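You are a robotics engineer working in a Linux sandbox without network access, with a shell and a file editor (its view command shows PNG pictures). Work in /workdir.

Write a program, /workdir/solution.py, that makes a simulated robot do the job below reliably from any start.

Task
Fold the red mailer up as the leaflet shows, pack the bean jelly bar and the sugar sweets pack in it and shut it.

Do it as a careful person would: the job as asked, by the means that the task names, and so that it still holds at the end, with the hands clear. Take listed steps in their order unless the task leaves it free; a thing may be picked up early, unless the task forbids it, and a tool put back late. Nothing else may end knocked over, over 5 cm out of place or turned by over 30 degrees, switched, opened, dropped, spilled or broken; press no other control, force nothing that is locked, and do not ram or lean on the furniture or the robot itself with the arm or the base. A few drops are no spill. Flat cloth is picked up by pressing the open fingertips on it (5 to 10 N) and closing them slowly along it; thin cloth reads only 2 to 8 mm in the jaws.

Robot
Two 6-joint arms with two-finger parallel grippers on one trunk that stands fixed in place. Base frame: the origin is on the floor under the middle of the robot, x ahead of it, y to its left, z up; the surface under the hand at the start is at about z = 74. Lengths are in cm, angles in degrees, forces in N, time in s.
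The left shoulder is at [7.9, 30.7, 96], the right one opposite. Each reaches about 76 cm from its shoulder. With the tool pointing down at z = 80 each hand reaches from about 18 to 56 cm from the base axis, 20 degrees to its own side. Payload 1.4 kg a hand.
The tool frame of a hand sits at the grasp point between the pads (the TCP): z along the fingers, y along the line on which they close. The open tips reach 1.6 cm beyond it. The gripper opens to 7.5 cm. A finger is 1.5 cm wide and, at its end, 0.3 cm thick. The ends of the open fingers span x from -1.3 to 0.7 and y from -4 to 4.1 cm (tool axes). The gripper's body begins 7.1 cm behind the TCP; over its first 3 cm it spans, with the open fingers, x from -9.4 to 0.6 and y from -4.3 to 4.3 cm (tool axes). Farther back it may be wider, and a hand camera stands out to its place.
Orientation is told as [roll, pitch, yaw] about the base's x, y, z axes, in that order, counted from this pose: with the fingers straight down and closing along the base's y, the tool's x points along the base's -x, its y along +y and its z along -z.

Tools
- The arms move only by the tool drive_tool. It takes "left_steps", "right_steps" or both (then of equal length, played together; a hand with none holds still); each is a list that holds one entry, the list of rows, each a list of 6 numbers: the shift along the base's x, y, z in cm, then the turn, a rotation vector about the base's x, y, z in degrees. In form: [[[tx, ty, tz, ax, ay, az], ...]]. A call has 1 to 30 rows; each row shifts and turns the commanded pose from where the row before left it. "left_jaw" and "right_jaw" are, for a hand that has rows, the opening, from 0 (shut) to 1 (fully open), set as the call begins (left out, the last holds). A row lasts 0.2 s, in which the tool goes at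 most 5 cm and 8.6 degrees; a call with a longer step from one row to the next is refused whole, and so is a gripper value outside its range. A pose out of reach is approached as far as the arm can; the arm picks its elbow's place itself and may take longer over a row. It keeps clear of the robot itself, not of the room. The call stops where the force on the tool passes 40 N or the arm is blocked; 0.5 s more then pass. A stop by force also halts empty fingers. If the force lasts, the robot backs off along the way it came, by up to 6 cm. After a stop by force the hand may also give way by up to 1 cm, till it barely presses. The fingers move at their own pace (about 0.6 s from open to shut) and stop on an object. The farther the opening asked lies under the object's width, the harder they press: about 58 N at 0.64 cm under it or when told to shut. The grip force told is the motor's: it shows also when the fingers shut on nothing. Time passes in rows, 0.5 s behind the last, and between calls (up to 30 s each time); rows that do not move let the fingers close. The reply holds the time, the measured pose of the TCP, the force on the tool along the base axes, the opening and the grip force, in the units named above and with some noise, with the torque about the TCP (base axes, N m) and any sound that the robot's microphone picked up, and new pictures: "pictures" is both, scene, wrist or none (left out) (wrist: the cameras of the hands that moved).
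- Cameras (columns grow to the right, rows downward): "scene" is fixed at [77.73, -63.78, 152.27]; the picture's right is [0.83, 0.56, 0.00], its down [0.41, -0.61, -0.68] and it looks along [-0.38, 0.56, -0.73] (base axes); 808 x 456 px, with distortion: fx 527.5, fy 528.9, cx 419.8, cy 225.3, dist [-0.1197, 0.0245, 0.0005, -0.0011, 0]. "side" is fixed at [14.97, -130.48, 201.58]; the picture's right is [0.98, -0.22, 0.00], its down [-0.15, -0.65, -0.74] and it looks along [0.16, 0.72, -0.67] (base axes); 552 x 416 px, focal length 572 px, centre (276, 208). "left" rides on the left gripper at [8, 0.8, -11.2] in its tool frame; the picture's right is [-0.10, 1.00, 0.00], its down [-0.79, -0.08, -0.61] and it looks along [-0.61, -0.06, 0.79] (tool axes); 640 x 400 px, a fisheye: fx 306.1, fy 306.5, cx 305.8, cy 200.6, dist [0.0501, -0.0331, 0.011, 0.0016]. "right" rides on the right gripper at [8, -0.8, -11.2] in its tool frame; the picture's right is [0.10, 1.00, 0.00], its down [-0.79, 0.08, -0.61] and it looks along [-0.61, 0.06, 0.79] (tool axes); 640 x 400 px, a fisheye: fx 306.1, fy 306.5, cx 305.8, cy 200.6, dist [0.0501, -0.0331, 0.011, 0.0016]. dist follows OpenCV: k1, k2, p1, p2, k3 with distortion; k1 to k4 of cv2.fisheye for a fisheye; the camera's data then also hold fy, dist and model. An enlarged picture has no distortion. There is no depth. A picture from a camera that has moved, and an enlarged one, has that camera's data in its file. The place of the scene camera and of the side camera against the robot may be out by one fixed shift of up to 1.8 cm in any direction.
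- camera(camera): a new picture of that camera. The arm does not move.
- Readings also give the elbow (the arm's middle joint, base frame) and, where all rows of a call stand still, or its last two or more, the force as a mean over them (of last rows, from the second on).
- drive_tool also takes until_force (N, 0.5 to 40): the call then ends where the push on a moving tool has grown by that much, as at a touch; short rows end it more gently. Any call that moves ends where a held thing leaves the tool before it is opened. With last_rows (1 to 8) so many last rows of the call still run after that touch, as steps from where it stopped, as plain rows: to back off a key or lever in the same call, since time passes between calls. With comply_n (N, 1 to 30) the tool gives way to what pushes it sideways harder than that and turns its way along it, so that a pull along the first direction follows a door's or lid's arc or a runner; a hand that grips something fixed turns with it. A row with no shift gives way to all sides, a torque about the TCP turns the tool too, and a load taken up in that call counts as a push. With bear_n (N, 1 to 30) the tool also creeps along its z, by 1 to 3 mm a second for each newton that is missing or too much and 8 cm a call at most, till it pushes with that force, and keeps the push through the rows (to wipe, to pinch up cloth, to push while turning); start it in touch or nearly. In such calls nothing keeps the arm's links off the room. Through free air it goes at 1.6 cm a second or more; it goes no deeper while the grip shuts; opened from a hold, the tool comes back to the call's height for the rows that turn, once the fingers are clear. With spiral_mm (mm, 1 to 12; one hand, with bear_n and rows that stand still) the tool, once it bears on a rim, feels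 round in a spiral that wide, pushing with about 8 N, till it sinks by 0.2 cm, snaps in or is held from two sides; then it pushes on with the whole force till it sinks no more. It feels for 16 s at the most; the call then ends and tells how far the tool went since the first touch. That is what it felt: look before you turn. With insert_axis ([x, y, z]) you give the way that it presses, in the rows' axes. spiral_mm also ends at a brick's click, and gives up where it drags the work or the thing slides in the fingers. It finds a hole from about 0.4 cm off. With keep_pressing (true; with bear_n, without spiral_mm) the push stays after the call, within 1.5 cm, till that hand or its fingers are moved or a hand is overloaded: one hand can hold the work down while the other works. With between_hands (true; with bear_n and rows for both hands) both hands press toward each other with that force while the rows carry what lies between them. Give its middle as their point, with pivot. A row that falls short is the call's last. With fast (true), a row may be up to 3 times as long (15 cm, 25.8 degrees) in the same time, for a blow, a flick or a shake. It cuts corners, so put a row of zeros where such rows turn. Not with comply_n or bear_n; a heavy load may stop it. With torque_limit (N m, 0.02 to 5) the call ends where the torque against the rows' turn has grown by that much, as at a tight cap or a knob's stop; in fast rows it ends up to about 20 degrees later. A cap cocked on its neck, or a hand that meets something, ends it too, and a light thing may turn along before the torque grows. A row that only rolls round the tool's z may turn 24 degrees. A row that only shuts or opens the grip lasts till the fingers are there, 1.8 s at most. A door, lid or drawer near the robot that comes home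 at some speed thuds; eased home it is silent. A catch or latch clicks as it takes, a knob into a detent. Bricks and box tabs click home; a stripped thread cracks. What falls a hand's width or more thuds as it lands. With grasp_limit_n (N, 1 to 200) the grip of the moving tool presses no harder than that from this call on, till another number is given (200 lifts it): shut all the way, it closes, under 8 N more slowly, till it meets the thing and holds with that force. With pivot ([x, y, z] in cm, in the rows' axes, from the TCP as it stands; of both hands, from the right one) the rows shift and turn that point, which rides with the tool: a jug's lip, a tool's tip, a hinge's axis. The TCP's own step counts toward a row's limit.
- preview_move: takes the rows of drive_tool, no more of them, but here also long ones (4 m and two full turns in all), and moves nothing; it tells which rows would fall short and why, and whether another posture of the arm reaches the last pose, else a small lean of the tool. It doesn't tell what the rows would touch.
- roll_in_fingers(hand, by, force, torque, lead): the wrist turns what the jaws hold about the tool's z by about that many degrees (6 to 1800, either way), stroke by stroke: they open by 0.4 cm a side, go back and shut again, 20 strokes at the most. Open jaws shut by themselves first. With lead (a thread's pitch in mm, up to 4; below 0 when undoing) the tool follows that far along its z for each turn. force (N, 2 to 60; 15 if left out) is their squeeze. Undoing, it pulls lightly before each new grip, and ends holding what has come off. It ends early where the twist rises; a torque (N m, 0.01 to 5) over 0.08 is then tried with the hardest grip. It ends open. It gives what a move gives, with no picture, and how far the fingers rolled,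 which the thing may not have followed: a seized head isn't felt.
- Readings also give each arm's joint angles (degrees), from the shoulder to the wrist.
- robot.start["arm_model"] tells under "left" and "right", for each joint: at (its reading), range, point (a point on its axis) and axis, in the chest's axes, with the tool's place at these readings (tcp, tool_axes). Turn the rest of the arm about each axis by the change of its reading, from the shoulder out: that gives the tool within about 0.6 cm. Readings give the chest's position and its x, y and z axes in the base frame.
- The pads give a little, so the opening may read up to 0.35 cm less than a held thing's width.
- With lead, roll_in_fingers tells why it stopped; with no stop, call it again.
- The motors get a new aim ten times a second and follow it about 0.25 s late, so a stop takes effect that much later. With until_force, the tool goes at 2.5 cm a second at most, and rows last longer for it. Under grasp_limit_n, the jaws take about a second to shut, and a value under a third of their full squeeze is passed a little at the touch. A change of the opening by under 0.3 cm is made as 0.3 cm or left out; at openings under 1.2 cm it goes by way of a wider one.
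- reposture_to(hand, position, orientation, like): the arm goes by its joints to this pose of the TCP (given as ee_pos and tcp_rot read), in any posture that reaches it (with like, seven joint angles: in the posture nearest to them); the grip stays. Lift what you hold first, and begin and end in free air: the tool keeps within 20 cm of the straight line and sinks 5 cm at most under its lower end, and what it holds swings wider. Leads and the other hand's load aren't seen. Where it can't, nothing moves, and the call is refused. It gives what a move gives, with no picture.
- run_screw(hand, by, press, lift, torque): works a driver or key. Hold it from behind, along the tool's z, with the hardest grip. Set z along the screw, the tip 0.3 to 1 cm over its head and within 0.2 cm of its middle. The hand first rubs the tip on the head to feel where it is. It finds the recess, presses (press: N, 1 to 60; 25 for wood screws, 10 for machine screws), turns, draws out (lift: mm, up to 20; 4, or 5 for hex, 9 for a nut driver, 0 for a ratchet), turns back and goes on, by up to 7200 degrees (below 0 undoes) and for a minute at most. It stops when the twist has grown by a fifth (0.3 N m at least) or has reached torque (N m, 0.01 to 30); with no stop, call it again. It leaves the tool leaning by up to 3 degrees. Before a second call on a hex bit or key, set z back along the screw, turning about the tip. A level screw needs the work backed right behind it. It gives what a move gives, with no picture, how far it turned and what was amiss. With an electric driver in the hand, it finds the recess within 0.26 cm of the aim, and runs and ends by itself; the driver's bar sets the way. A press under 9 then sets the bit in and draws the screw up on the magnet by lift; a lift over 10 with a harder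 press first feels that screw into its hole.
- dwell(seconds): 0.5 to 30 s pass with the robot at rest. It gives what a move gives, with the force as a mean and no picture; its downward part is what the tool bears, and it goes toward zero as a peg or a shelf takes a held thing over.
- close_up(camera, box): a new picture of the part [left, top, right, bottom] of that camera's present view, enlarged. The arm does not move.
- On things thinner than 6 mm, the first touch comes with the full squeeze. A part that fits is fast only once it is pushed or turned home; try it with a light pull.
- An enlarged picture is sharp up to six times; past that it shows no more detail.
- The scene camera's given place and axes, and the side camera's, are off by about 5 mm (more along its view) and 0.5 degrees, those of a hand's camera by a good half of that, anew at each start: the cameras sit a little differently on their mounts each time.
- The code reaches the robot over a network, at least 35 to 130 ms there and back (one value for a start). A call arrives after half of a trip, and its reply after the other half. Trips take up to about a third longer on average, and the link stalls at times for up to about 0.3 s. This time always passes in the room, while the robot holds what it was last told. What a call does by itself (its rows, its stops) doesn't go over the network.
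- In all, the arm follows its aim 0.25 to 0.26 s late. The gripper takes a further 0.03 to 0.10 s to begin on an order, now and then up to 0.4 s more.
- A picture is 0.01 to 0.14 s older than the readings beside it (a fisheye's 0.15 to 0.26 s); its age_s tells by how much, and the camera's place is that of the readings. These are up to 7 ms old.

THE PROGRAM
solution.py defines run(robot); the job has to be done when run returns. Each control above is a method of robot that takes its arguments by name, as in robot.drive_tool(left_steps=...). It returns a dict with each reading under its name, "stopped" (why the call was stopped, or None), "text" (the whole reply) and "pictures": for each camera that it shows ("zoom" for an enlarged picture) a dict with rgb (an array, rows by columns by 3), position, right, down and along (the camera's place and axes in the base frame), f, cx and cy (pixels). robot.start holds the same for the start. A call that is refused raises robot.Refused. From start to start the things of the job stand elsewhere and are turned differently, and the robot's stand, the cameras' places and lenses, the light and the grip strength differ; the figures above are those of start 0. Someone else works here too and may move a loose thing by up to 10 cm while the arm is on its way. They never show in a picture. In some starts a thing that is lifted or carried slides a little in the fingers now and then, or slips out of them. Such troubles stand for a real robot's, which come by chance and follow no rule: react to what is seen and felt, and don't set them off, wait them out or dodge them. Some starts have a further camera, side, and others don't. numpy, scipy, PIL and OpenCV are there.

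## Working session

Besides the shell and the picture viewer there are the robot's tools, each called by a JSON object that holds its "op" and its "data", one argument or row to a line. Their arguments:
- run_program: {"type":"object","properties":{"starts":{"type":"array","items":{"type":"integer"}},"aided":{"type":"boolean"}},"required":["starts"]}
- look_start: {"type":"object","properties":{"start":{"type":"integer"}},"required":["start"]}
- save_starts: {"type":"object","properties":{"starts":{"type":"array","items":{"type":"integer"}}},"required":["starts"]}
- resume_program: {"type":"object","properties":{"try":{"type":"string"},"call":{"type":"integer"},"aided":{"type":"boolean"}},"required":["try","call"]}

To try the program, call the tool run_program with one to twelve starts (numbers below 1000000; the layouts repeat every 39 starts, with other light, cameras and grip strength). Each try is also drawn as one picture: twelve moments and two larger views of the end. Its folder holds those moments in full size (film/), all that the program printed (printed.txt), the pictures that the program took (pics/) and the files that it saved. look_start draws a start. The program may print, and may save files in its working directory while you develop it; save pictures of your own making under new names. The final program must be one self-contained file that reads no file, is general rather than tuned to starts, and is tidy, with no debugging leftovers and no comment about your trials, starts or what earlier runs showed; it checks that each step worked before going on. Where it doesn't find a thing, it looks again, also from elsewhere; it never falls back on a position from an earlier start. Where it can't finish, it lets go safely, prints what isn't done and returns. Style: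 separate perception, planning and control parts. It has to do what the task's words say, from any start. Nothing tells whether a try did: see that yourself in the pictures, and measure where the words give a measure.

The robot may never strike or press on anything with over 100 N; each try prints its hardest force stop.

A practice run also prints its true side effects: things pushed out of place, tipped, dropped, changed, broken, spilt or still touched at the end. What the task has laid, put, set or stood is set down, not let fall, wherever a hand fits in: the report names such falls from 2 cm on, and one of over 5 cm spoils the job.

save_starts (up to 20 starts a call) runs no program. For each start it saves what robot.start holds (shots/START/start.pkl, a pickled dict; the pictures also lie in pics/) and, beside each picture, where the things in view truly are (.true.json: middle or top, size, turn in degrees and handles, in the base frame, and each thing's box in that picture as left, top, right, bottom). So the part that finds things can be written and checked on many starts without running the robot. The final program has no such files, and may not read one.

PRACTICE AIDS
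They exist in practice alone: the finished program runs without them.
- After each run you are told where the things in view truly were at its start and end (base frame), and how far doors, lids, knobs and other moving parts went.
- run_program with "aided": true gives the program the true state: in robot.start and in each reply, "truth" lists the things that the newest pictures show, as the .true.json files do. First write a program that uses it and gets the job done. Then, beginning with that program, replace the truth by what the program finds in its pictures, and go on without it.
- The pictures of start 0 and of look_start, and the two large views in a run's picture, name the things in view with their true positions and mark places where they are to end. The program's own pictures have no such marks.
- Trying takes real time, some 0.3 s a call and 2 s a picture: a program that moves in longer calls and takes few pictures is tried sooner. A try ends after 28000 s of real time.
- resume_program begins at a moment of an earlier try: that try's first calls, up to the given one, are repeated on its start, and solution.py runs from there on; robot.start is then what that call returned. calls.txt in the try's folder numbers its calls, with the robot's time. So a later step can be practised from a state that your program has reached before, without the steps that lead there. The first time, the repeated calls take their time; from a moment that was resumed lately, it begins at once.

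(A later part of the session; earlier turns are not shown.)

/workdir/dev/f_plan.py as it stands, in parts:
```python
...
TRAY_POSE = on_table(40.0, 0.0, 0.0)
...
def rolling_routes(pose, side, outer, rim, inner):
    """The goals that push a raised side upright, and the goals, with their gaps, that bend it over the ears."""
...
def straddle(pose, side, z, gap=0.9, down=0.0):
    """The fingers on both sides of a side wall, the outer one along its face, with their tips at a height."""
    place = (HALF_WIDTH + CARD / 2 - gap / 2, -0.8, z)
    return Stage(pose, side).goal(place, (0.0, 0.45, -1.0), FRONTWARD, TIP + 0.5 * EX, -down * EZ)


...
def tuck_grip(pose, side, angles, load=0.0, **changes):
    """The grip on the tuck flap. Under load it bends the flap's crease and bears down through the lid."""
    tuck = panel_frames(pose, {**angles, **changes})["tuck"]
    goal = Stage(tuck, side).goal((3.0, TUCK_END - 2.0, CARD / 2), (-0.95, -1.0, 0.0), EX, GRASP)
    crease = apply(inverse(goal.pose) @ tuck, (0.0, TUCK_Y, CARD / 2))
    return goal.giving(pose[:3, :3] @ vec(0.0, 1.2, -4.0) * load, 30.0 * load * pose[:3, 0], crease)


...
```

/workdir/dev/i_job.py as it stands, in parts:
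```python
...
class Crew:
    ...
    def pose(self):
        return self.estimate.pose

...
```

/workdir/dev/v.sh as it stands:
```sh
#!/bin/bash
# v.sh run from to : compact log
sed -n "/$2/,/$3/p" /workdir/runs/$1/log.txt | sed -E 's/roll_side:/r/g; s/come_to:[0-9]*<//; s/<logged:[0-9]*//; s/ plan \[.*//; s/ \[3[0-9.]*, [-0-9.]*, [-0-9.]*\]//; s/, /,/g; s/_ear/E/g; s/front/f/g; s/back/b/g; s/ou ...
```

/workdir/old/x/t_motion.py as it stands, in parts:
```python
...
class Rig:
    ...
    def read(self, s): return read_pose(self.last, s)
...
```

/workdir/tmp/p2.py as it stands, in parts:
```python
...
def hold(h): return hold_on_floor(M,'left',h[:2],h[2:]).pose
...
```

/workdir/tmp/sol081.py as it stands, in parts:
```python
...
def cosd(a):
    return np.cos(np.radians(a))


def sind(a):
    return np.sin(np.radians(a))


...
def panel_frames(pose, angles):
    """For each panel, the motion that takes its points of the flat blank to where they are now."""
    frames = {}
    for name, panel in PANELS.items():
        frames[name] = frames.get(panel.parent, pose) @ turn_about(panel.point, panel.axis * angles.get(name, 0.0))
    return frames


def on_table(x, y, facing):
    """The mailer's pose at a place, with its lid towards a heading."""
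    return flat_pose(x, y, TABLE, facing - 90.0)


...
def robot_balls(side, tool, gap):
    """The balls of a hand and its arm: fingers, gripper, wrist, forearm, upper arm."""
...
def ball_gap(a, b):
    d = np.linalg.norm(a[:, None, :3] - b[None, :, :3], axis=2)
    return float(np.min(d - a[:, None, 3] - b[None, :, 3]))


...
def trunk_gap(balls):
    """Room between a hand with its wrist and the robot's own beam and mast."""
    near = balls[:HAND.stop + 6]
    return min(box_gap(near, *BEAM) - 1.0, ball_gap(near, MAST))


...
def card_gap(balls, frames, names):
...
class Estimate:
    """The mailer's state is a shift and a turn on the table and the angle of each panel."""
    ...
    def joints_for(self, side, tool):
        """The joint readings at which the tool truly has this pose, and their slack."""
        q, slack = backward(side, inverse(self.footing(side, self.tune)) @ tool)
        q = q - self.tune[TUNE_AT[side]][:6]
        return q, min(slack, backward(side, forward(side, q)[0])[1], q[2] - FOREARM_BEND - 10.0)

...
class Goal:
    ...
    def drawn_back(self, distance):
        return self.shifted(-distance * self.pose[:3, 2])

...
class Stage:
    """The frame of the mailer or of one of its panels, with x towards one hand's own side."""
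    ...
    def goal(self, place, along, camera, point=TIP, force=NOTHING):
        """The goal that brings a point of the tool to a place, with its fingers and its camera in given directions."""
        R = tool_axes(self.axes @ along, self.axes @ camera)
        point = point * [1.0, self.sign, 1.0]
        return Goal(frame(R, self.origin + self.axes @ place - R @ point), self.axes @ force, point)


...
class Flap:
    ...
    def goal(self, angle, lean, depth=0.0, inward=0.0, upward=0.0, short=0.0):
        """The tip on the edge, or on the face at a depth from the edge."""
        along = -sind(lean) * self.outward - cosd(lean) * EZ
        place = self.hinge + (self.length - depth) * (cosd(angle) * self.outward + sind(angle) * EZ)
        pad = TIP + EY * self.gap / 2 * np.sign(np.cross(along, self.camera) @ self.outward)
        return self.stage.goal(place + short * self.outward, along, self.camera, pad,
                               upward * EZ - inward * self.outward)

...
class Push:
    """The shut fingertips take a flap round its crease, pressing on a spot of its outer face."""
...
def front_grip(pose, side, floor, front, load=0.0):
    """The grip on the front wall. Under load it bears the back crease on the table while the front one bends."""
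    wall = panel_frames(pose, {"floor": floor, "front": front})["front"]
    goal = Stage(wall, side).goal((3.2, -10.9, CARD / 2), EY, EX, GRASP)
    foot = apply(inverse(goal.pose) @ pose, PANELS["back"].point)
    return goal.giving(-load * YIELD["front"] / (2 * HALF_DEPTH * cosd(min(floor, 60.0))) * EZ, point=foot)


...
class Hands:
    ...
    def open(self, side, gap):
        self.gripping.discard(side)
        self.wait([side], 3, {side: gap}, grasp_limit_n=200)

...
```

View /workdir/tmp/a.png

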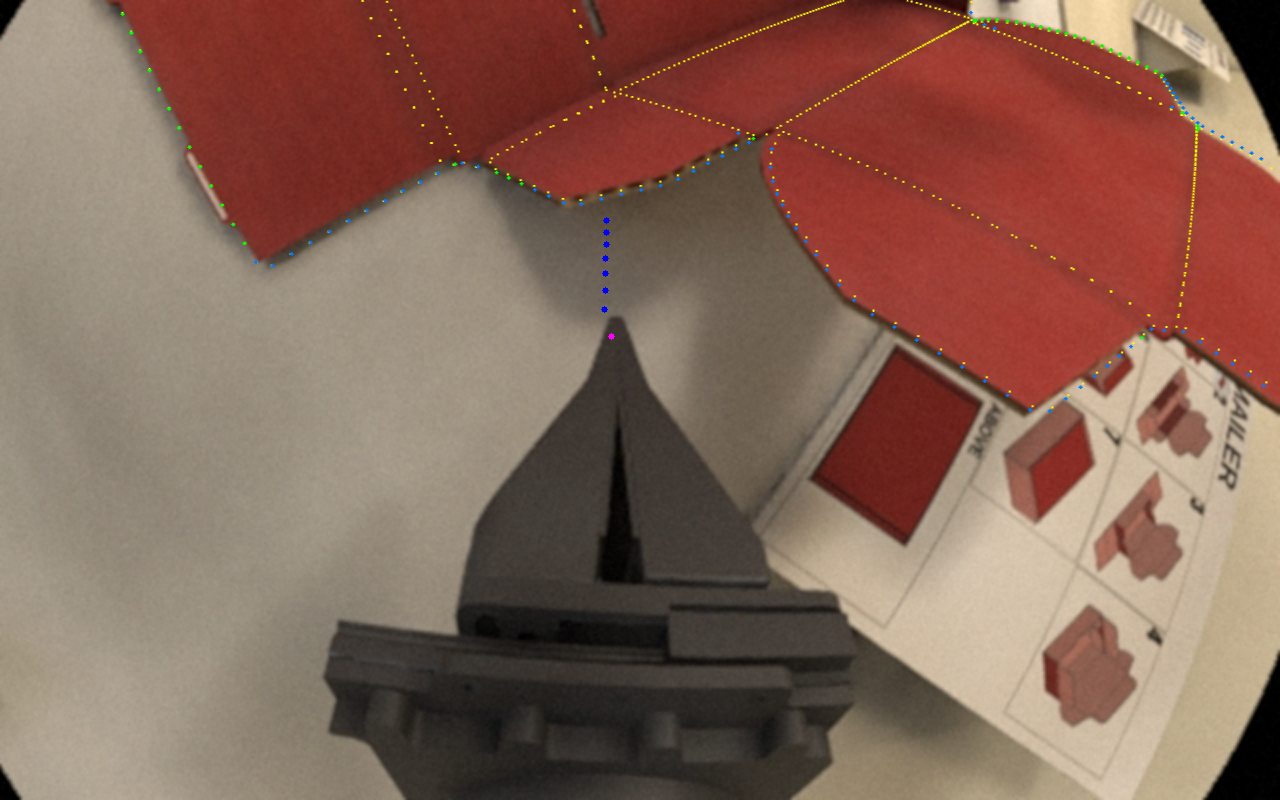

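```bash
cd /workdir; cat > tmp/s.py <<'E'
exec(open('/workdir/dev/lib.py').read())
import itertools
e=Estimate(); out=[]
def low(b): return (b[2:,2]-b[2:,3])[24:].min()-TABLE
for x,y,h,front in itertools.product((33,36,39),(-9,-4,1),(35,50,65,80,95),(30,38)):
    P=on_table(x,y,h); g=front_grip(P,'right',0.0,front)
    sr=e.joints_for('right',g.pose)[1]; br=robot_balls('right',g.pose,0.3); tr=trunk_gap(br)
    if sr<4 or tr<1: continue
    cr=card_gap(br,panel_frames(P,{'front':front,'back':153,'lid':3}),['lid','tuck','wingL','wingR'])
    best=None
    for lx,b,x0 in itertools.product((-1.0,-0.5,0.0,0.5),(90,-90,60,-60),(-2.0,)):
        push=Push('back',(x0,12.0),44.0,[(50,lx*1.3,-1.7,b),(90,lx,-1.0,b),(150,lx*.7,-0.5,b)])
        sl=[];cg=[];bg=[];lo=[];far=[]
        for a,d,wall in ((54,4,64),(54,0,64),(66,0,66),(90,0,90),(120,0,120),(153,0,153)):
            gl=push.goal(P,'left',{},a).drawn_back(d); bl=robot_balls('left',gl.pose,0.0)
            sl.append(e.joints_for('left',gl.pose)[1]); F=panel_frames(P,{'front':front,'back':wall,'lid':0})
            cg.append(card_gap(bl[26:],F,NAMES)); bg.append(min(ball_gap(bl,br),trunk_gap(bl))); lo.append(low(bl)); far.append((bl[:,0]+bl[:,3]).max())
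        sc=min(min(sl)/4,min(cg),min(bg)/2,min(lo),(64-max(far))/2)
        if best is None or sc>best[0]: best=(sc,lx,b,min(sl),min(cg),min(bg),min(lo),max(far))
    out.append((min(best[0],sr/4,tr,cr),x,y,h,front,'R',sr,tr,cr,low(br),'L',*best[1:]))
out.sort(key=lambda r:-r[0])
for r in out[:25]: print(*[round(v,1) if not isinstance(v,str) else v for v in r])
print()
for r in [r for r in out if r[3]<=50][:8]: print(*[round(v,1) if not isinstance(v,str) else v for v in r])
E
time python3 tmp/s.py
```

```text
-1.6 39 -4 50 38 R 9.3 1.4 -1.6 3.9 L -1.0 90 25.1 0.4 10.0 4.4 61.0
-1.6 33 1 65 38 R 7.1 1.3 -1.6 3.9 L 0.0 90 11.0 1.2 10.0 4.9 61.8
-1.6 39 1 50 38 R 15.2 1.5 -1.6 3.9 L -1.0 90 23.9 -0.0 10.0 4.4 61.3

-1.6 39 -4 50 38 R 9.3 1.4 -1.6 3.9 L -1.0 90 25.1 0.4 10.0 4.4 61.0
-1.6 39 1 50 38 R 15.2 1.5 -1.6 3.9 L -1.0 90 23.9 -0.0 10.0 4.4 61.3
real	0m1.619s
user	0m1.384s
sys	0m0.068s
```

```bash
cd /workdir; cat > tmp/s1.py <<'E'
exec(open('/workdir/dev/lib.py').read())
import itertools
e=Estimate()
for front in (20,28):
  print('front',front)
  for x,y in itertools.product((33,37,41),(-6,2,10)):
    row=[]
    for h in (20,35,50,65,80,95):
        P=on_table(x,y,h); g=front_grip(P,'right',0.0,front)
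        sr=e.joints_for('right',g.pose)[1]; br=robot_balls('right',g.pose,0.3); tr=trunk_gap(br)
        row.append(f'{h}:{sr:4.0f}/{tr:4.1f}')
    print(x,y,*row)
  print([round(card_gap(br,panel_frames(P,{'front':front,'back':b,'lid':0}),['lid','tuck','wingL','wingR']),1) for b in (140,146,150,153)], (br[26:,2]-br[26:,3]).min()-TABLE)
E
python3 tmp/s1.py
```

```text
front 20
33 -6 20: -17/-5.2 35: -65/-5.2 50: -69/-5.2 65: -25/-5.2 80: -46/ 5.4 95: -36/12.2
33 2 20:  14/-5.1 35: -27/-5.2 50: -46/-5.2 65: -35/-5.2 80:  -6/ 1.6 95: -44/11.9
33 10 20:  28/-4.9 35:  -0/-5.2 50: -19/-5.2 65: -20/-4.0 80:  -1/ 1.6 95: -14/ 9.2
37 -6 20: -27/-5.2 35: -56/-5.2 50: -50/-5.2 65:  -7/-1.2 80: -44/ 9.1 95: -37/16.2
37 2 20:   4/-5.2 35: -26/-5.2 50: -35/-5.2 65: -19/-1.5 80:  -9/ 5.7 95: -47/16.2
37 10 20:  26/-5.2 35:  -1/-5.2 50: -14/-4.7 65: -11/-0.5 80:   6/ 5.5 95: -18/13.5
41 -6 20: -26/-5.2 35: -44/-5.2 50: -32/-3.5 65:  -6/ 2.9 80: -43/12.9 95: -38/20.2
41 2 20:   1/-5.2 35: -21/-5.2 50: -24/-2.6 65:  -6/ 2.4 80: -12/ 9.9 95: -50/20.2
41 10 20:  22/-5.2 35:   0/-4.4 50:  -8/-1.5 65:  -1/ 3.1 80:   3/ 9.4 95: -22/17.8
[8.4, 6.0, 4.3, 3.0] 0.08963815546030673
front 28
33 -6 20:   4/-4.6 35: -48/-4.6 50: -54/-4.6 65:  -9/-1.8 80: -44/ 6.4 95: -47/12.1
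33 2 20:  24/-4.6 35:  -6/-4.6 50: -26/-4.6 65: -14/-3.1 80: -12/ 3.2 95: -44/12.1
33 10 20:  35/-4.6 35:  19/-4.6 50:   0/-4.6 65:  -1/-2.6 80:   3/ 2.8 95: -20/10.4
37 -6 20:  -5/-4.6 35: -37/-4.6 50: -30/-3.4 65: -11/ 1.0 80: -44/10.1 95: -47/16.1
37 2 20:  24/-4.6 35:  -5/-4.6 50: -15/-3.8 65:   1/ 0.1 80: -15/ 7.2 95: -47/16.1
37 10 20:  40/-4.6 35:  17/-4.6 50:   4/-3.2 65:   8/ 0.6 80:  -0/ 6.6 95: -24/14.6
41 -6 20:  -5/-4.3 35: -24/-3.8 50: -11/-1.7 65: -12/ 4.7 80: -43/13.8 95: -48/20.1
41 2 20:  20/-4.0 35:  -1/-3.4 50:  -4/-1.2 65:   5/ 3.9 80: -18/11.3 95: -50/20.1
41 10 20:  40/-4.0 35:  18/-2.7 50:  10/-0.2 65:  14/ 4.2 80:  -3/10.6 95: -28/18.8
[6.6, 4.2, 2.6, 1.3] 1.815478624836274
```

```bash
cd /workdir; cat > tmp/s.py <<'E'
exec(open('/workdir/dev/lib.py').read())
import itertools
e=Estimate(); out=[]
def low(b): return (b[26:,2]-b[26:,3]).min()-TABLE
for x,y,h in itertools.product((33,36,39),(-3,0,4),(-25,-40,-55,-70)):
    P=on_table(x,y,h); hold=None
    for lean,c,hx in itertools.product((-0.2,0.1,0.4,0.7),(1,-1),(19.5,)):
        g=Stage(P,'left').goal((hx,0,CARD),(-lean,0,-1),(c,0,0)); bl=robot_balls('left',g.pose,7.5)
        s=e.joints_for('left',g.pose)[1]; cg=min(card_gap(bl[26:],panel_frames(P,{'front':88,'back':b}),NAMES) for b in (57,90,120,153))
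        sc=min(s/4,cg,(66-(bl[:,0]+bl[:,3]).max())/2)
        if hold is None or sc>hold[0]: hold=(sc,lean,c,s,cg,(bl[:,0]+bl[:,3]).max(),bl)
    bl=hold[-1]; best=None
    for lx,b,x0 in itertools.product((-1.5,-1.0,-0.5,0.0,0.5),(90,-90,60,-60,120,-120),(-2.0,3.0)):
        push=Push('back',(x0,12.0),44.0,[(45,lx*1.4,-2.6,b),(70,lx*1.2,-1.5,b),(95,lx,-1.0,b),(150,lx*.7,-0.5,b)])
        sl=[];cg=[];bg=[];lo=[];far=[]
        for a,d,wall in ((45,4,57),(45,0,57),(60,0,60),(90,0,90),(120,0,120),(153,0,153)):
            gl=push.goal(P,'right',{},a).drawn_back(d); br=robot_balls('right',gl.pose,0.0)
            sl.append(e.joints_for('right',gl.pose)[1]); F=panel_frames(P,{'front':88,'back':wall,'lid':0})
            cg.append(card_gap(br[26:],F,NAMES)); bg.append(min(ball_gap(bl,br),trunk_gap(br))); lo.append(low(br)); far.append((br[:,0]+br[:,3]).max())
        sc=min(min(sl)/4,min(cg),min(bg)/2,min(lo),(66-max(far))/2)
        if best is None or sc>best[0]: best=(sc,lx,b,x0,min(sl),int(np.argmin(sl)),min(cg),int(np.argmin(cg)),min(bg),min(lo),max(far))
    out.append((min(best[0],hold[0]),x,y,h,'H',*hold[1:-1],'P',*best[1:]))
out.sort(key=lambda r:-r[0])
for r in out[:14]+[r for r in out if r[1:4]==(36,0,-55)]: print(*[round(v,1) if not isinstance(v,str) else v for v in r])
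E
time python3 tmp/s.py
```

```text
0.6 33 -3 -40 H 0.7 -1 8.0 3.2 64.8 P -1.5 60 3.0 12.3 0 1.0 2 3.6 1.9 59.4
0.5 33 0 -40 H 0.7 -1 8.7 3.2 65.0 P -1.5 60 3.0 15.2 1 1.0 2 3.6 1.9 58.8
0.4 33 4 -40 H 0.7 -1 6.9 3.2 65.2 P -1.0 90 3.0 7.9 0 1.0 2 7.4 2.4 62.2
0.2 36 -3 -40 H 0.4 -1 7.2 0.2 64.7 P -1.5 60 3.0 4.5 0 1.0 2 6.6 1.9 62.4
0.2 36 4 -40 H 0.4 -1 10.0 0.2 65.1 P -1.5 60 3.0 14.7 1 1.0 2 6.6 1.9 60.4
0.2 36 0 -40 H 0.4 -1 9.0 0.2 64.9 P -1.5 60 3.0 15.3 1 1.0 2 6.6 1.9 61.8
-1.0 39 4 -40 H 0.4 1 -3.1 -1.0 62.5 P -1.5 60 3.0 14.7 1 1.0 2 9.6 1.9 63.5
-1.0 39 0 -40 H 0.4 1 1.7 -1.0 62.4 P -1.5 60 3.0 5.2 0 1.0 2 9.6 1.9 64.8
-1.0 33 -3 -55 H 0.1 -1 7.0 -1.0 63.0 P -1.0 90 3.0 17.6 1 1.0 2 3.4 2.4 54.7
-1.0 33 0 -55 H 0.1 -1 11.7 -1.0 63.2 P -0.5 60 3.0 9.6 0 1.7 2 5.0 1.8 59.7
-1.0 33 4 -55 H 0.1 -1 16.8 -1.0 63.3 P -0.5 60 3.0 19.6 1 1.7 2 5.0 1.8 59.0
-1.0 36 4 -55 H 0.1 -1 2.2 -1.0 66.3 P -0.5 60 3.0 11.0 0 1.6 1 8.0 1.8 62.1
-1.2 39 -3 -40 H 0.4 1 5.2 -1.0 62.3 P -1.5 120 3.0 -2.3 0 -1.2 2 15.2 -0.0 64.3
-1.7 36 -3 -55 H 0.1 1 0.8 -1.7 62.5 P -1.0 90 3.0 17.6 1 1.0 2 6.4 2.4 57.6
-1.7 36 0 -55 H 0.1 1 -2.3 -1.7 62.5 P -1.0 90 3.0 16.8 1 1.0 2 6.4 2.4 56.8
real	0m28.573s
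user	0m26.335s
sys	0m0.076s
```

```bash
cd /workdir; ls -d runs/07[4-9]* runs/080*| tr '\n' ' '; for r in runs/080_*; do echo "### $r"; dev/v.sh $(basename $r) 'lock the right side #0' 'lock the left side #0' 150 | grep -v 'lift_side\|raise the' | head -42; done | cut -c1-150 | head -150
```

```text
runs/074_start5 runs/075_start5 runs/076_start5 runs/077_start5 runs/078_start5 runs/079_start5 runs/080_start0 runs/080_start13 runs/080_start20 runs/080_start27 runs/080_start35 runs/080_start9 ### runs/080_start0
== [339] lock the right side #0
[374] straighten:1935 off [0.5,0.6,0.3] fER=74(T80) bER=73? oR=46(T50) rimR=21(T18) iR=4 bEL=75 
[384] straighten:1935 f=85 fER=77(T82) bER=73(T77) m0.56/0.10 1s 
[389] straighten:1935 [40.0,-0.0,-0.4] off [1.1,0.0,0.1] fER=78(T82) bER=73(T77) 
[402] clampEs:1993 b=82 fER=78(T82) bER=78? rimR=18? 
[412] r2034 b=88 fER=77(T81) fEL=89 bEL=89 
[417] r2037 g7.51 at[9.2,-1.2,11.1] iR=4 fER=90 rimR=22 oR=90 bER=90 bEL=88 fEL=87 floor=0 miss [0.3,0.2,-0.1] F [1.6,-0.5,-1.1]
[419] r2038 g0.24 at[-11.2,-0.1,0.1] wingR=-2 miss [0.5,1.1,1.0] F [0.3,-1.6,19.4]
[421] r2040 g7.51 at[8.8,-1.1,10.7] iR=7 rimR=28 miss [0.6,0.1,-0.5] F [1.6,0.2,0.1]
[423] r2040 g7.48 at[7.0,-1.4,8.6] iR=16 rimR=54 oR=87 miss [0.6,0.4,0.3] F [3.4,-3.7,2.8]
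[425] r2040 g7.48 at[6.7,-1.4,6.8] rimR=78 miss [0.4,0.4,0.5] F [3.2,-2.6,3.7]
[427] r2040 g5.7 at[7.1,-1.4,5.4] iR=21 rimR=93 f=87 miss [0.1,0.4,0.7] F [3.0,-1.9,3.7]
[429] r2040 g3.78 at[7.5,-1.3,4.9] iR=32 rimR=91 miss [0.1,0.3,0.3] F [3.1,-3.4,6.1]
[431] r2043 g3.4 at[9.6,-1.0,3.7] iR=53 rimR=89 miss [-0.4,0.7,0.7] F [1.5,-3.5,5.7]
[433] r2043 g3.4 at[9.5,-0.7,2.5] iR=60 miss [-0.3,0.4,0.7] F [1.3,-2.4,4.9]
[435] r2043 g3.4 at[9.5,-0.4,1.3] iR=65 rimR=90 oR=89 b=91 miss [-0.2,0.1,0.2] F [0.5,0.4,3.7]
[437] r2043 g3.4 at[9.4,-0.2,0.5]  miss [-0.1,-0.1,0.0] F [-0.1,-1.2,2.7]
[439] r2046 g0.89 at[10.4,-0.2,0.5] iR=111 rimR=69 miss [-0.4,-0.1,0.1] F [1.7,-1.5,-0.2]
[441] r2047 g0.86 at[10.5,-0.2,0.5]  miss [-0.0,-0.1,0.1] F [-1.7,1.8,0.2]
[462] seat_tabs:2071<r2050 f=90? fER=87 bER=90? oR=87 rimR=91(T63) iR=88(T75) BAD
== [462] lock the right side #1
[466] r2034 b=91? rimR=63(T60) iR=75(T71) 
[471] r2037 g7.48 at[11.4,-0.7,4.2] iR=69 rimR=58 oR=86 miss [-0.4,0.1,0.3] F [8.1,-0.6,0.0]
[473] r2038 g0.24 at[-11.0,-0.1,-0.0]  miss [0.5,1.2,1.0] F [0.1,0.5,19.7]
[475] r2040 g5.21 at[11.2,-0.6,4.2]  miss [-0.2,-0.0,0.2] F [6.6,-0.9,-0.7]
  [476] ! stopped in row 12 (right hand): the held thing left the tool; the commanded pose is now the measured one r2040<fold_side:2076
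  [477] MISHAP stopped in row 12 (right hand): the held thing left the tool; the commanded pose is now the measured one r2040<fold_side:2076
[493] _hpersist:2394<fold_sides:2080 f=85? b=82? fER=93(T81) bER=90(T81) oR=51 rimR=68(T50) iR=39(T64) fEL=77(T66) bEL=87(T74) BAD
== [493] lock the right side #2
[497] clampEs:1993 fER=81 bER=81? rimR=50? iR=64 fEL=66 bEL=76 
[509] r2034 b=88? bER=81(T85) fEL=89 bEL=90 
[514] r2037 g7.48 at[10.5,-1.2,4.6] iR=64 rimR=50 oR=90 bEL=92 fEL=93 b=89 miss [0.5,0.6,-0.2] F [3.7,0.3,-2.4]
[516] r2038 g0.24 at[-11.1,-0.1,0.2] b=91 wingR=-4 miss [0.2,1.1,0.8] F [2.6,1.3,20.8]
[518] r2040 g5.21 at[10.2,-1.0,5.0]  miss [0.8,0.4,-0.5] F [3.6,0.4,-1.0]
[520] r2040 g3.62 at[10.0,-1.0,4.9] iR=73 miss [1.0,0.4,-0.4] F [3.8,-3.1,2.7]
[522] r2043 g3.32 at[9.3,-1.3,3.6] iR=89 rimR=62 miss [-0.0,1.0,0.8] F [1.2,-2.2,0.9]
[524] r2043 g3.32 at[9.2,-1.3,2.6] iR=93 rimR=64 miss [0.1,1.0,0.6] F [0.6,-0.8,2.5]
[526] r2043 g3.32 at[9.1,-1.0,1.3] iR=95 miss [0.2,0.7,0.2] F [0.8,-1.6,2.6]
[528] r2043 g3.32 at[9.0,-0.8,0.7]  miss [0.3,0.5,-0.2] F [-0.2,-1.8,3.3]
[530] r2046 g0.92 at[9.9,-0.7,0.4] iR=112 rimR=68 miss [0.1,0.4,0.2] F [0.2,-1.9,0.7]
[532] r2047 g0.89 at[10.0,-0.5,0.4]  miss [0.5,0.2,0.1] F [-4.8,2.9,-1.1]
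[553] seat_tabs:2071<r2050 f=89 fER=90 bER=90? oR=89 rimR=91(T70) iR=88(T109) BAD
### runs/080_start13
== [344] lock the right side #0
[399] straighten:1935 fER=72(T79) rimR=9 iR=-2(T1) 
[407] straighten:1935 f=86 fER=72(T82) iR=-2(T1) 
[418] clampEs:1993 b=81 fER=72(T82) iR=-2(T1) fEL=76 
[428] r2034 b=85 fER=72(T82) oR=49 fEL=89 bEL=91 
[433] r2037 g7.49 at[10.1,-1.1,11.3] fER=90 oR=90 rimR=11 iR=2 bER=90 fEL=89 bEL=89 floor=0 miss [0.1,0.1,-0.1] F [0.7,-0.5,-2.2]
[435] r2038 g0.26 at[-11.0,0.2,0.3] f=90 wingR=-4 miss [0.2,0.5,0.7] F [-0.6,-2.1,21.2]
[437] r2040 g7.49 at[9.9,-0.9,10.6] rimR=13 iR=4 miss [0.1,-0.1,-0.1] F [2.9,-0.3,-2.1]
[439] r2040 g7.49 at[7.6,-1.2,8.6] rimR=28 iR=35 miss [-0.0,0.2,0.3] F [5.3,-4.5,3.8]
[441] r2040 g7.46 at[7.3,-1.3,7.0] iR=66 miss [-0.2,0.3,0.3] F [5.6,-3.4,5.8]
[443] r2040 g5.68 at[7.0,-1.3,5.6] iR=87 miss [0.2,0.3,0.5] F [2.4,-1.3,2.9]
[445] r2040 g3.8 at[7.3,-1.6,4.4] iR=104 miss [0.3,0.6,0.8] F [0.2,-0.3,3.5]
[447] r2043 g3.4 at[9.5,-1.5,3.2] rimR=26 iR=119 wingR=-5 miss [-0.3,1.2,1.2] F [0.8,-2.6,2.2]
[449] r2043 g3.4 at[9.5,-1.3,2.2] iR=126 b=91 miss [-0.3,1.0,1.0] F [0.2,-2.3,2.1]
[451] r2043 g3.4 at[9.5,-1.0,0.8] rimR=24 iR=128 miss [-0.2,0.7,0.7] F [0.4,-0.5,1.9]
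[453] r2043 g3.4 at[9.5,-0.7,0.3]  miss [-0.2,0.4,0.2] F [1.6,-2.5,3.0]
[455] r2046 g1.68 at[10.2,-0.6,0.4] rimR=41 miss [-0.3,0.3,0.2] F [0.7,-1.5,2.6]
[457] r2047 g0.89 at[10.7,-0.6,0.4] rimR=55 iR=124 miss [-0.2,0.3,0.2] F [-0.8,-2.0,2.8]
[478] seat_tabs:2071<r2050 b=89 fER=91 bER=90? oR=89 rimR=91(T42) iR=88 bEL=92(T89) BAD
== [478] lock the right side #1
[482] r2034 f=89 rimR=42 iR=90(T87) wingR=-4 bEL=89 
[487] r2037 g7.49 at[11.2,-0.6,4.3] rimR=37 iR=84 miss [-0.2,-0.0,0.2] F [5.9,0.3,-0.7]
[489] r2038 g0.26 at[-10.9,0.3,0.3]  miss [0.2,0.5,0.7] F [-0.2,-0.9,21.8]
[491] r2040 g5.21 at[10.9,-0.5,4.3] rimR=34 miss [0.0,-0.1,0.1] F [5.4,0.2,-0.7]
[493] r2040 g3.66 at[10.7,-0.4,4.4] rimR=36 iR=94 miss [0.2,-0.2,0.0] F [5.9,-2.1,0.9]
[495] r2043 g3.27 at[9.6,-1.4,3.1] rimR=44 iR=106 miss [-0.4,1.1,1.3] F [1.2,-1.0,1.5]
[497] r2043 g3.27 at[9.6,-1.5,2.1] iR=109 miss [-0.3,1.2,1.1] F [0.1,-0.3,2.4]
[499] r2043 g3.27 at[9.5,-1.1,0.8] iR=111 miss [-0.2,0.8,0.7] F [-0.2,0.0,2.2]
[501] r2043 g3.27 at[9.5,-0.9,0.4]  miss [-0.2,0.6,0.2] F [1.5,-0.4,3.6]
[503] r2046 g0.86 at[10.6,-0.7,0.4] rimR=56 iR=123 miss [-0.7,0.4,0.1] F [-0.8,0.5,1.0]
[505] r2047 g0.82 at[10.7,-0.7,0.4] rimR=58 miss [-0.2,0.4,0.1] F [-1.5,0.7,0.0]
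[526] seat_tabs:2071<r2050 oR=53 rimR=60(T35) iR=46(T76) BAD
== [526] lock the right side #2
[530] r2034 rimR=34 iR=76 
[535] r2037 g7.49 at[11.2,-0.7,4.3] rimR=29 iR=75 miss [-0.1,0.1,0.1] F [7.5,-0.0,-0.8]
[537] r2038 g0.26 at[-10.9,0.2,0.3]  miss [0.4,0.4,0.7] F [-0.7,0.2,20.9]
[539] r2040 g5.21 at[10.9,-0.5,4.4]  miss [0.0,-0.1,0.0] F [6.6,-0.7,-1.1]
  [540] ! stopped in row 4 (right hand): the held thing left the tool; the commanded pose is now the measured one r2040<fold_side:2076
  [541] MISHAP stopped in row 4 (right hand): the held thing left the tool; the commanded pose is now the measured one r2040<fold_side:2076
[557] _hpersist:2394<fold_sides:2080 b=79? fER=89(T83) bER=90(T81) rimR=55(T33) iR=54(T76) wingR=0 fEL=89(T76) bEL=79(T75) BAD
== [557] lock the right side #3
[561] clampEs:1993 f=84 fER=83 bER=81? rimR=34? iR=76 fEL=76 
### runs/080_start20
== [304] lock the right side #0
[335] straighten:1935 fER=78(T81) bER=83(T76) bEL=80(T74) 
[343] straighten:1935 off [0.6,-0.2,0.1] f=86 fER=78(T82) bER=85(T76) rimR=3(T7) iR=-1(T2) bEL=80(T74) 
[356] clampEs:1993 f=82 b=82 fER=78(T82) iR=-1(T2) bEL=78(T74) 
[368] r2034 off [0.7,-0.3,0.1] f=90(T85) fER=77(T82) oR=50(T45) rimR=4(T7) iR=-1(T2) fEL=89 bEL=91 
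[371] r2037 g7.5 at[10.7,-1.0,11.5] fEL=89 f=85 bEL=89 fER=89 oR=86 iR=3 rimR=8 bER=89 floor=0 miss [0.1,0.0,-0.2] F [1.6,-0.1,-2.6]
[373] r2038 g0.25 at[-11.2,-0.1,0.2] f=91 miss [0.3,0.9,0.9] F [1.0,-1.7,20.3]
[375] r2040 g7.5 at[10.3,-1.0,10.8] oR=89 miss [0.2,-0.0,-0.3] F [1.3,-0.5,-2.9]
[377] r2040 g7.47 at[7.8,-1.3,8.5] oR=90 iR=13 rimR=44 miss [-0.2,0.3,0.4] F [4.8,-2.5,2.6]
[379] r2040 g7.5 at[7.3,-1.3,6.9] rimR=76 miss [-0.2,0.3,0.4] F [1.1,0.1,3.0]
[381] r2040 g5.67 at[7.4,-1.3,5.6] iR=12 rimR=99 miss [-0.2,0.3,0.5] F [2.5,-1.4,4.0]
[383] r2040 g3.77 at[7.5,-1.2,5.0] iR=21 miss [0.2,0.2,0.2] F [1.8,-1.3,5.1]
[385] r2043 g3.4 at[9.2,-0.8,4.1] iR=34 miss [0.1,0.5,0.3] F [0.5,-3.3,4.8]
[387] r2043 g3.4 at[9.2,-0.5,3.0] iR=45 miss [0.1,0.2,0.2] F [-0.6,-0.5,4.8]
[389] r2043 g3.4 at[9.2,-0.2,1.6] b=89 iR=54 miss [0.1,-0.1,-0.1] F [-1.5,0.1,3.2]
[391] r2043 g3.4 at[9.2,-0.0,1.0] iR=57 miss [0.1,-0.3,-0.4] F [0.2,-2.0,3.5]
[393] r2046 g0.93 at[10.2,-0.1,1.0] iR=110 rimR=70 miss [-0.3,-0.2,-0.4] F [-1.0,-0.2,0.6]
[395] r2047 g0.85 at[10.4,0.0,1.0]  miss [0.1,-0.3,-0.4] F [-2.6,1.2,2.0]
  [399] ! heard: click,click seat_tabs:2059<r2050
  [399] ! stopped in row 26 (right hand): the arm was blocked; the commanded pose is now the measured one seat_tabs:2059<r2050
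  [400] MISHAP stopped in row 26 (right hand): the arm was blocked; the commanded pose is now the measured one seat_tabs:2059<r2050<fold_side:2076
[416] _hpersist:2394<fold_sides:2080 off [0.6,-0.1,0.2] b=89? fER=81(T90) bER=82(T90) oR=93(T90) rimR=73(T81) iR=37(T98) fEL=88(T74) bEL=84(T74) BAD
== [416] lock the left side #0
### runs/080_start27
== [297] lock the right side #0
[330] straighten:1935 fER=76(T79) 
[339] straighten:1935 f=87 fER=76(T83) bER=81(T78) 
[351] clampEs:1993 off [0.6,-0.1,-0.1] b=82 fER=77(T82) 
[361] r2034 fER=76(T82) oR=47 fEL=89 bEL=89 
[364] r2037 g7.45 at[9.8,-1.0,11.7] fEL=89 fER=90 oR=90 rimR=14 iR=3 bEL=89 bER=90 floor=0 miss [0.2,-0.0,-0.5] F [1.0,-0.8,-2.1]
[366] r2038 g0.24 at[-11.0,0.4,0.3] f=92 miss [0.4,0.6,0.7] F [-0.9,-2.1,22.9]
[368] r2040 g7.42 at[9.7,-0.9,10.9] rimR=16 miss [0.2,-0.1,-0.5] F [3.1,-0.2,-0.7]
[370] r2040 g7.42 at[7.3,-1.2,9.1] rimR=46 iR=12 miss [0.3,0.2,-0.2] F [4.1,-1.9,1.6]
[372] r2040 g7.42 at[6.7,-1.2,7.4] rimR=68 iR=15 miss [0.3,0.2,-0.1] F [2.4,-0.9,2.9]
[374] r2040 g5.7 at[7.0,-1.2,6.7] rimR=77 miss [0.2,0.2,-0.6] F [4.3,-2.9,9.5]
[376] r2040 g3.86 at[7.3,-1.2,6.6] oR=88 miss [0.4,0.2,-1.4] F [5.1,-6.1,15.3]
[378] r2043 g3.4 at[9.3,-0.9,6.6] iR=18 miss [-0.0,0.6,-2.2] F [4.6,-10.1,22.3]
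  [378] MISHAP the i wall does not go over r2045<fold_side:2076
[392] _hpersist:2394<fold_sides:2080 off [0.6,0.0,-0.3] fER=76(T83) bER=87(T81) oR=52 rimR=36(T42) iR=14(T5) fEL=81 bEL=89(T73) BAD
== [392] lock the right side #1
[396] clampEs:1993 fER=83 bER=81? rimR=44? iR=7 fEL=77 bEL=74 
[405] r2034 fEL=89 bEL=90(T87) 
[410] r2037 g7.45 at[7.2,-1.1,10.0] f=85 fEL=87 rimR=51 iR=6 bEL=87 miss [0.3,0.1,-0.5] F [1.7,-0.5,-1.7]
[412] r2038 g0.24 at[-11.0,0.4,0.4] f=92 oR=87 miss [0.3,0.5,0.6] F [-1.3,-2.8,22.7]
[414] r2040 g7.45 at[7.0,-1.0,9.7] rimR=55 miss [0.8,0.0,-0.8] F [0.2,0.4,-1.7]
[416] r2040 g7.45 at[6.6,-1.2,9.1] rimR=61 iR=9 miss [0.8,0.2,-0.5] F [2.2,-2.4,0.0]
[418] r2040 g7.45 at[6.2,-1.2,7.2] oR=85 rimR=78 iR=12 miss [0.8,0.2,0.1] F [1.0,-1.3,1.2]
[420] r2040 g5.64 at[7.1,-1.2,6.7] oR=78 iR=25 miss [0.1,0.2,-0.6] F [3.6,-4.1,8.8]
[422] r2040 g3.89 at[7.6,-1.2,6.6] oR=81 iR=21 miss [-0.0,0.2,-1.4] F [4.9,-6.0,15.4]
[424] r2043 g3.46 at[9.7,-0.9,6.6]  miss [-0.4,0.6,-2.2] F [3.9,-10.2,23.3]
  [424] MISHAP the i wall does not go over r2045<fold_side:2076
[438] _hpersist:2394<fold_sides:2080 off [0.6,0.1,-0.0] fER=87(T83) bER=84(T81) rimR=29(T44) iR=27(T9) fEL=86(T78) bEL=89(T73) BAD
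== [438] lock the right side #2
[442] clampEs:1993 fER=83 bER=81? rimR=46? iR=11 fEL=77 bEL=74 
[453] r2034 fEL=89(T85) bEL=90(T85) 
[458] r2037 g7.48 at[7.0,-1.1,9.5] f=85 oR=86 rimR=54 iR=10 miss [0.1,0.1,-0.4] F [0.9,0.2,-1.9]
[460] r2038 g0.3 at[-11.7,0.3,0.4] fEL=81 bEL=81 miss [0.9,0.6,0.6] F [-0.7,-2.3,23.5]
[462] r2040 g7.48 at[7.0,-1.1,9.2] oR=84 rimR=58 miss [0.6,0.1,-0.7] F [0.5,-1.9,-1.0]
[464] r2040 g7.48 at[6.6,-1.2,8.6] rimR=62 iR=13 miss [0.6,0.2,-0.3] F [1.8,-0.8,-0.4]
[466] r2040 g7.48 at[6.5,-1.2,7.1] f=91 rimR=77 iR=16 miss [0.6,0.2,0.2] F [1.8,-0.8,1.2]
[468] r2040 g5.67 at[7.0,-1.3,6.0] oR=80 rimR=86 iR=23 miss [0.2,0.3,0.0] F [2.9,-1.6,3.2]
[470] r2040 g3.78 at[7.9,-1.3,5.4] oR=84 rimR=82 iR=38 miss [-0.3,0.3,-0.2] F [3.5,-3.0,9.0]
[472] r2043 g3.4 at[10.0,-1.0,4.4] oR=87 rimR=74 iR=64 miss [-0.7,0.7,0.0] F [1.1,-3.2,5.3]
```

```bash
cd /workdir; grep -n -A32 'def raise_floor' bak/080/i_job.py | tail -14; grep -n -A6 'def leaned_on' bak/080/f_plan.py; grep -h 'raise_floor.*floor=[6-9][0-9]' runs/080*/log.txt | cut -c1-150; cat > tmp/s.py <<'E'
exec(open('/workdir/dev/lib.py').read())
e=Estimate()
for x in (39,40,41.5,43):
  P=on_table(x,0,0)
  for back in (62,70,78,88):
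    A=dict(e.angles,back=back,front=88,outerR=50,rimR=15,front_earR=88,front_earL=88,back_earR=88,back_earL=88)
    g=tuck_grip(P,'left',A)
    print(x,back,[round(e.joints_for('left',g.drawn_back(d).pose)[1]) for d in (5,0)], g.pose[:3,3], end=' | ')
  print()
P=TRAY_POSE; g=tuck_grip(P,'left',dict(A,back=88,lid=3)); bl=robot_balls('left',g.pose,0.3)
up,over=rolling_routes(P,'right',50,15,2)
print([round(ball_gap(bl,robot_balls('right',q.pose,7.5)),1) for q in up+[o[0] for o in over]+[straddle(P,'right',8.0).drawn_back(6)]])
print([round(card_gap(robot_balls('right',q.pose,7.5),panel_frames(P,dict(A,back=88,lid=3)),['lid','wingR','tuck']),1) for q in up+[o[0] for o in over]+[straddle(P,'right',8.0),straddle(P,'right',.5)]])
E
python3 tmp/s.py
```

```text
290-            return
291-        flap = floor_flap(self.pose, side, self.angle("front") + 8.0)
292-        hands.move({side: flap.wedge()[2:]}, 0.8, hold=1)
293-        self.expect(side, 25.0, floor=60.0)
294-        hands.move({side: [flap.leaned_on(a, min(1.0, a / 20.0)) for a in np.linspace(10.0, 120.0, 12)]}, 1.2, hold=2)
295-        self.expect(side, 25.0, floor=120.0)
296-        self.release()
297-        hands.move({side: [flap.leaned_on(a) for a in (128.0, 136.0, 144.0, 150.0)]}, 1.2, hold=4)
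298-        hands.dwell(90)
299-        hands.move({side: [flap.leaned_on(a, strain(a, 92.0)) for a in np.arange(140.0, 75.0, -10.0)]}, 1.5, hold=1)
300-        self.expect(side, 10.0, floor=82.0)
301-        self.leave(side, shift=(0.0, -2.0, 5.0))
302-        self.eyes.look(*SIDES, floor=20.0)
303-
304:    def leaned_on(self, angle, load=1.0):
305-        """The tip on the flap's face; past upright it pushes so that the card does not slide on the table."""
306-        along = 2.5 * min(1.0, np.tan(np.radians(165.0 - max(angle, 120.0)))) * np.interp(angle, (90.0, 120.0), (0.0, 1.0))
307-        depth = np.interp(angle, (90.0, 140.0), (3.0, 2.2))
308-        return self.pushed(angle, np.interp(angle, (90.0, 120.0), (45.0, 42.0)), depth, 2.6 * load, along * load)
309-
310-
[194] raise_floor:1879 g7.42 at[2.3, 3.8, 16.3] [39.3, -6.4, 56.9] back_earR=0 back=0 lid=7 floor=80 miss [0.3, -0.0, 0.0] F [3.7, 5.5, 0.6] plan [0.0
[201] 393s raise_floor:1882<logged:2393 [39.9, -6.3, 57.2] off [0.6, 0.1, 0.3] floor=79 lid=5 m0.87/0.04 1s 
[192] raise_floor:1879 g7.49 at[2.7, 3.8, 16.3] [39.7, -5.6, 52.5] lid=7 outerR=-1 back_earR=-1 back=-7 floor=89 miss [-0.1, 0.0, -0.0] F [2.2, 3.3, 0
[199] 371s raise_floor:1882<logged:2393 [39.7, -6.1, 52.5] off [-0.0, -0.5, 0.0] floor=89 back=-5? lid=5? m0.91/0.04 1s roll [0.03, 0.81] 
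[164] raise_floor:1879 g7.47 at[2.6, 3.7, 16.3] [39.5, -6.9, 54.4] back=0 back_earR=0 lid=7 floor=80 miss [-0.0, 0.0, -0.1] F [2.0, 2.7, 0.0] plan [0.
[171] 357s raise_floor:1882<logged:2393 [40.1, -7.2, 54.4] off [0.6, -0.3, 0.0] floor=79 lid=4? m0.91/0.07 1s 
[149] raise_floor:1879 g7.48 at[2.8, 3.9, 16.3] [40.1, -6.5, 58.0] back=0 back_earR=0 lid=9 floor=80 miss [-0.2, -0.1, 0.0] F [2.3, 3.9, -0.5] plan [0
[156] 331s raise_floor:1882<logged:2393 [40.6, -6.6, 57.7] off [0.6, 0.0, -0.3] floor=80 lid=7 m0.85/0.03 1s 
[141] raise_floor:1879 g7.5 at[2.7, 3.8, 16.2] [40.1, -6.9, 54.8] back_earR=0 back=0 lid=7 floor=80 miss [-0.1, 0.0, 0.1] F [1.6, 3.4, 0.7] plan [0.0,
[148] 323s raise_floor:1882<logged:2393 [40.3, -6.9, 55.1] off [0.2, 0.1, 0.3] floor=80 lid=6 m0.87/0.07 1s 
[164] raise_floor:1879 g7.49 at[2.6, 3.8, 16.3] [39.9, -6.1, 57.3] back_earR=0 back=0 lid=7 floor=80 miss [0.0, -0.1, -0.0] F [1.9, 3.7, -0.1] plan [0
[171] 352s raise_floor:1882<logged:2393 [39.5, -6.3, 57.3] off [-0.4, -0.2, 0.1] floor=79 lid=4 m0.95/0.04 1s 
39 62 [-68, -57] [56.47  3.   94.48] | 39 70 [-43, -34] [53.53  3.   95.78] | 39 78 [-17, -10] [50.44  3.   96.67] | 39 88 [16, 23] [46.45  3.   97.16] | 
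40 62 [-72, -62] [57.47  3.   94.48] | 40 70 [-48, -38] [54.53  3.   95.78] | 40 78 [-22, -13] [51.44  3.   96.67] | 40 88 [12, 19] [47.45  3.   97.16] | 
41.5 62 [-80, -69] [58.97  3.   94.48] | 41.5 70 [-55, -45] [56.03  3.   95.78] | 41.5 78 [-28, -20] [52.94  3.   96.67] | 41.5 88 [6, 12] [48.95  3.   97.16] | 
43 62 [-87, -76] [60.47  3.   94.48] | 43 70 [-61, -52] [57.53  3.   95.78] | 43 78 [-35, -27] [54.44  3.   96.67] | 43 88 [0, 6] [50.45  3.   97.16] | 
[24.7, 21.2, 18.5, 16.4, 15.2, 10.9, 9.0, 7.3, 6.9, 6.3]
[8.3, 6.6, 4.3, 3.9, 3.6, 2.5, 2.5, 2.5, 2.5, 1.4, 1.5]
```

```bash
cd /workdir; cat > tmp/s.py <<'E'
exec(open('/workdir/dev/lib.py').read())
import itertools
e=Estimate(); out=[]
A0=dict(e.angles,front=88,outerR=50,rimR=15,front_earR=88,front_earL=88,back_earR=88,back_earL=88)
for ang,c,(gx,gy) in itertools.product((45,55,65,75,90),(1,-1),((3,29.7),(6.8,29.2))):
    row=[]
    for x,back in ((40,70),(40,76),(42,76),(40,88),(38,88)):
        P=on_table(x,0,0); F=panel_frames(P,dict(A0,back=back))
        g=Stage(F['tuck'],'left').goal((gx,gy,CARD/2),(-sind(ang),-cosd(ang),0),(c*cosd(ang),-c*sind(ang),0),GRASP)
        row.append(round(min(e.joints_for('left',g.drawn_back(d).pose)[1] for d in (5,0))))
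    b=robot_balls('left',g.pose,.3)
    print(ang,c,gx,row,'card',round(card_gap(b[26:],F,NAMES),1), e.joints_for('left',g.pose)[0].round())
E
python3 tmp/s.py
```

```text
45 1 3 [-46, -27, -35, 14, 20] card 2.7 [ 25.  32.  70.  57.  49. -57.]
45 1 6.8 [-43, -23, -32, 14, 17] card 3.8 [ 20.  30.  75.  58.  48. -62.]
45 -1 3 [-23, -14, -14, 5, 4] card 1.5 [ 17.  30.  87.  48.  47. 114.]
45 -1 6.8 [-22, -18, -18, 12, 11] card 3.9 [ 12.  29.  89.  52.  46. 107.]
55 1 3 [-33, -14, -23, 27, 31] card 1.9 [ 22.  28.  81.  45.  40. -55.]
55 1 6.8 [-32, -14, -22, 22, 25] card 3.9 [ 17.  27.  83.  49.  38. -62.]
55 -1 3 [-14, 5, -10, 3, 2] card 1.0 [ 15.  30.  95.  37.  37. 116.]
55 -1 6.8 [-20, -1, -15, 11, 11] card 2.9 [ 10.  30.  95.  43.  36. 107.]
65 1 3 [-19, 0, -10, 25, 26] card 1.4 [ 19.  26.  91.  30.  31. -50.]
65 1 6.8 [-21, -11, -11, 24, 24] card 3.7 [ 14.  25.  91.  37.  28. -59.]
65 -1 3 [0, -1, 0, -2, -4] card 0.1 [ 14.  30. 102.  22.  28. 122.]
65 -1 6.8 [-12, 9, 2, 8, 7] card 0.9 [  9.  31. 101.  31.  26. 111.]
75 1 3 [-10, 13, 6, 16, 16] card -0.8 [ 17.  24. 101.   8.  22. -39.]
75 1 6.8 [-11, 9, -1, 14, 14] card 3.0 [ 12.  24. 101.  19.  19. -50.]
75 -1 3 [-17, -16, -15, -15, -17] card -1.6 [ 14.  32. 110.  -3.  20. 135.]
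75 -1 6.8 [0, -1, 0, -2, -3] card -0.1 [  9.  32. 108.  12.  17. 121.]
90 1 3 [4, 4, 4, 5, 6] card -2.5 [ 15.  30. 117. -57.  15.   2.]
90 1 6.8 [0, 0, 0, 0, 0] card 1.2 [  9.  29. 120. -59.   9.   2.]
90 -1 3 [-42, -48, -48, -60, -60] card -1.8 [  15.   45.  119.  -74.   15. -178.]
90 -1 6.8 [-42, -48, -48, -60, -60] card -1.6 [   9.   45.  121.  -76.    9. -178.]
```

```bash
cd /workdir; cat > tmp/s.py <<'E'
exec(open('/workdir/dev/lib.py').read())
import itertools
e=Estimate(); out=[]
A0=dict(e.angles,front=88,outerR=50,rimR=15,front_earR=88,front_earL=88,back_earR=88,back_earL=88)
for ang,(gx,gy),up in itertools.product((43.5,55,62),((3,29.7),(5,29.5)),(88,94)):
    row=[];c=1
    for x,back in ((40,66),(40,70),(40,76),(42,76),(43.5,76),(40,88),(37,88)):
        P=on_table(x,0,0); F=panel_frames(P,dict(A0,back=back,tuck=up-back))
        g=Stage(F['tuck'],'left').goal((gx,gy,CARD/2),(-sind(ang),-cosd(ang),0),(c*cosd(ang),-c*sind(ang),0),GRASP)
        row.append(round(min(e.joints_for('left',g.drawn_back(d).pose)[1] for d in (5,0))))
    b=robot_balls('left',g.pose,.3)
    print(ang,gx,up,row,'card',round(card_gap(b[26:],F,NAMES),1), e.joints_for('left',g.pose)[0].round())
E
python3 tmp/s.py
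```

```text
43.5 3 88 [-14, -10, -10, -12, -18, 12, 20] card 2.8 [ 26.  31.  72.  56.  51. -56.]
43.5 3 94 [0, 4, 10, 2, -10, 25, 30] card 2.8 [ 27.  25.  82.  47.  54. -56.]
43.5 5 88 [-12, -10, -4, -10, -16, 13, 19] card 3.1 [ 23.  29.  75.  57.  50. -59.]
43.5 5 94 [1, 6, 12, 4, -10, 25, 29] card 3.1 [ 24.  23.  84.  48.  53. -59.]
55 3 88 [-10, 3, 10, 1, -10, 27, 33] card 1.9 [ 22.  26.  84.  43.  40. -54.]
55 3 94 [11, 16, 23, 14, 7, 37, 38] card 1.9 [ 23.  21.  92.  35.  42. -54.]
55 5 88 [-4, 3, 11, 2, -10, 24, 29] card 2.8 [ 20.  25.  85.  45.  39. -58.]
55 5 94 [12, 16, 23, 15, 8, 34, 37] card 2.8 [ 21.  20.  93.  37.  41. -58.]
62 3 88 [6, 11, 18, 9, 2, 28, 29] card 1.6 [ 20.  24.  91.  33.  34. -51.]
62 3 94 [18, 23, 29, 21, 14, 30, 30] card 1.6 [ 21.  20.  98.  26.  36. -52.]
62 5 88 [6, 10, 18, 9, 2, 27, 28] card 2.6 [ 18.  24.  92.  36.  32. -55.]
62 5 94 [18, 22, 28, 21, 14, 29, 29] card 2.6 [ 18.  19.  99.  29.  34. -56.]
```

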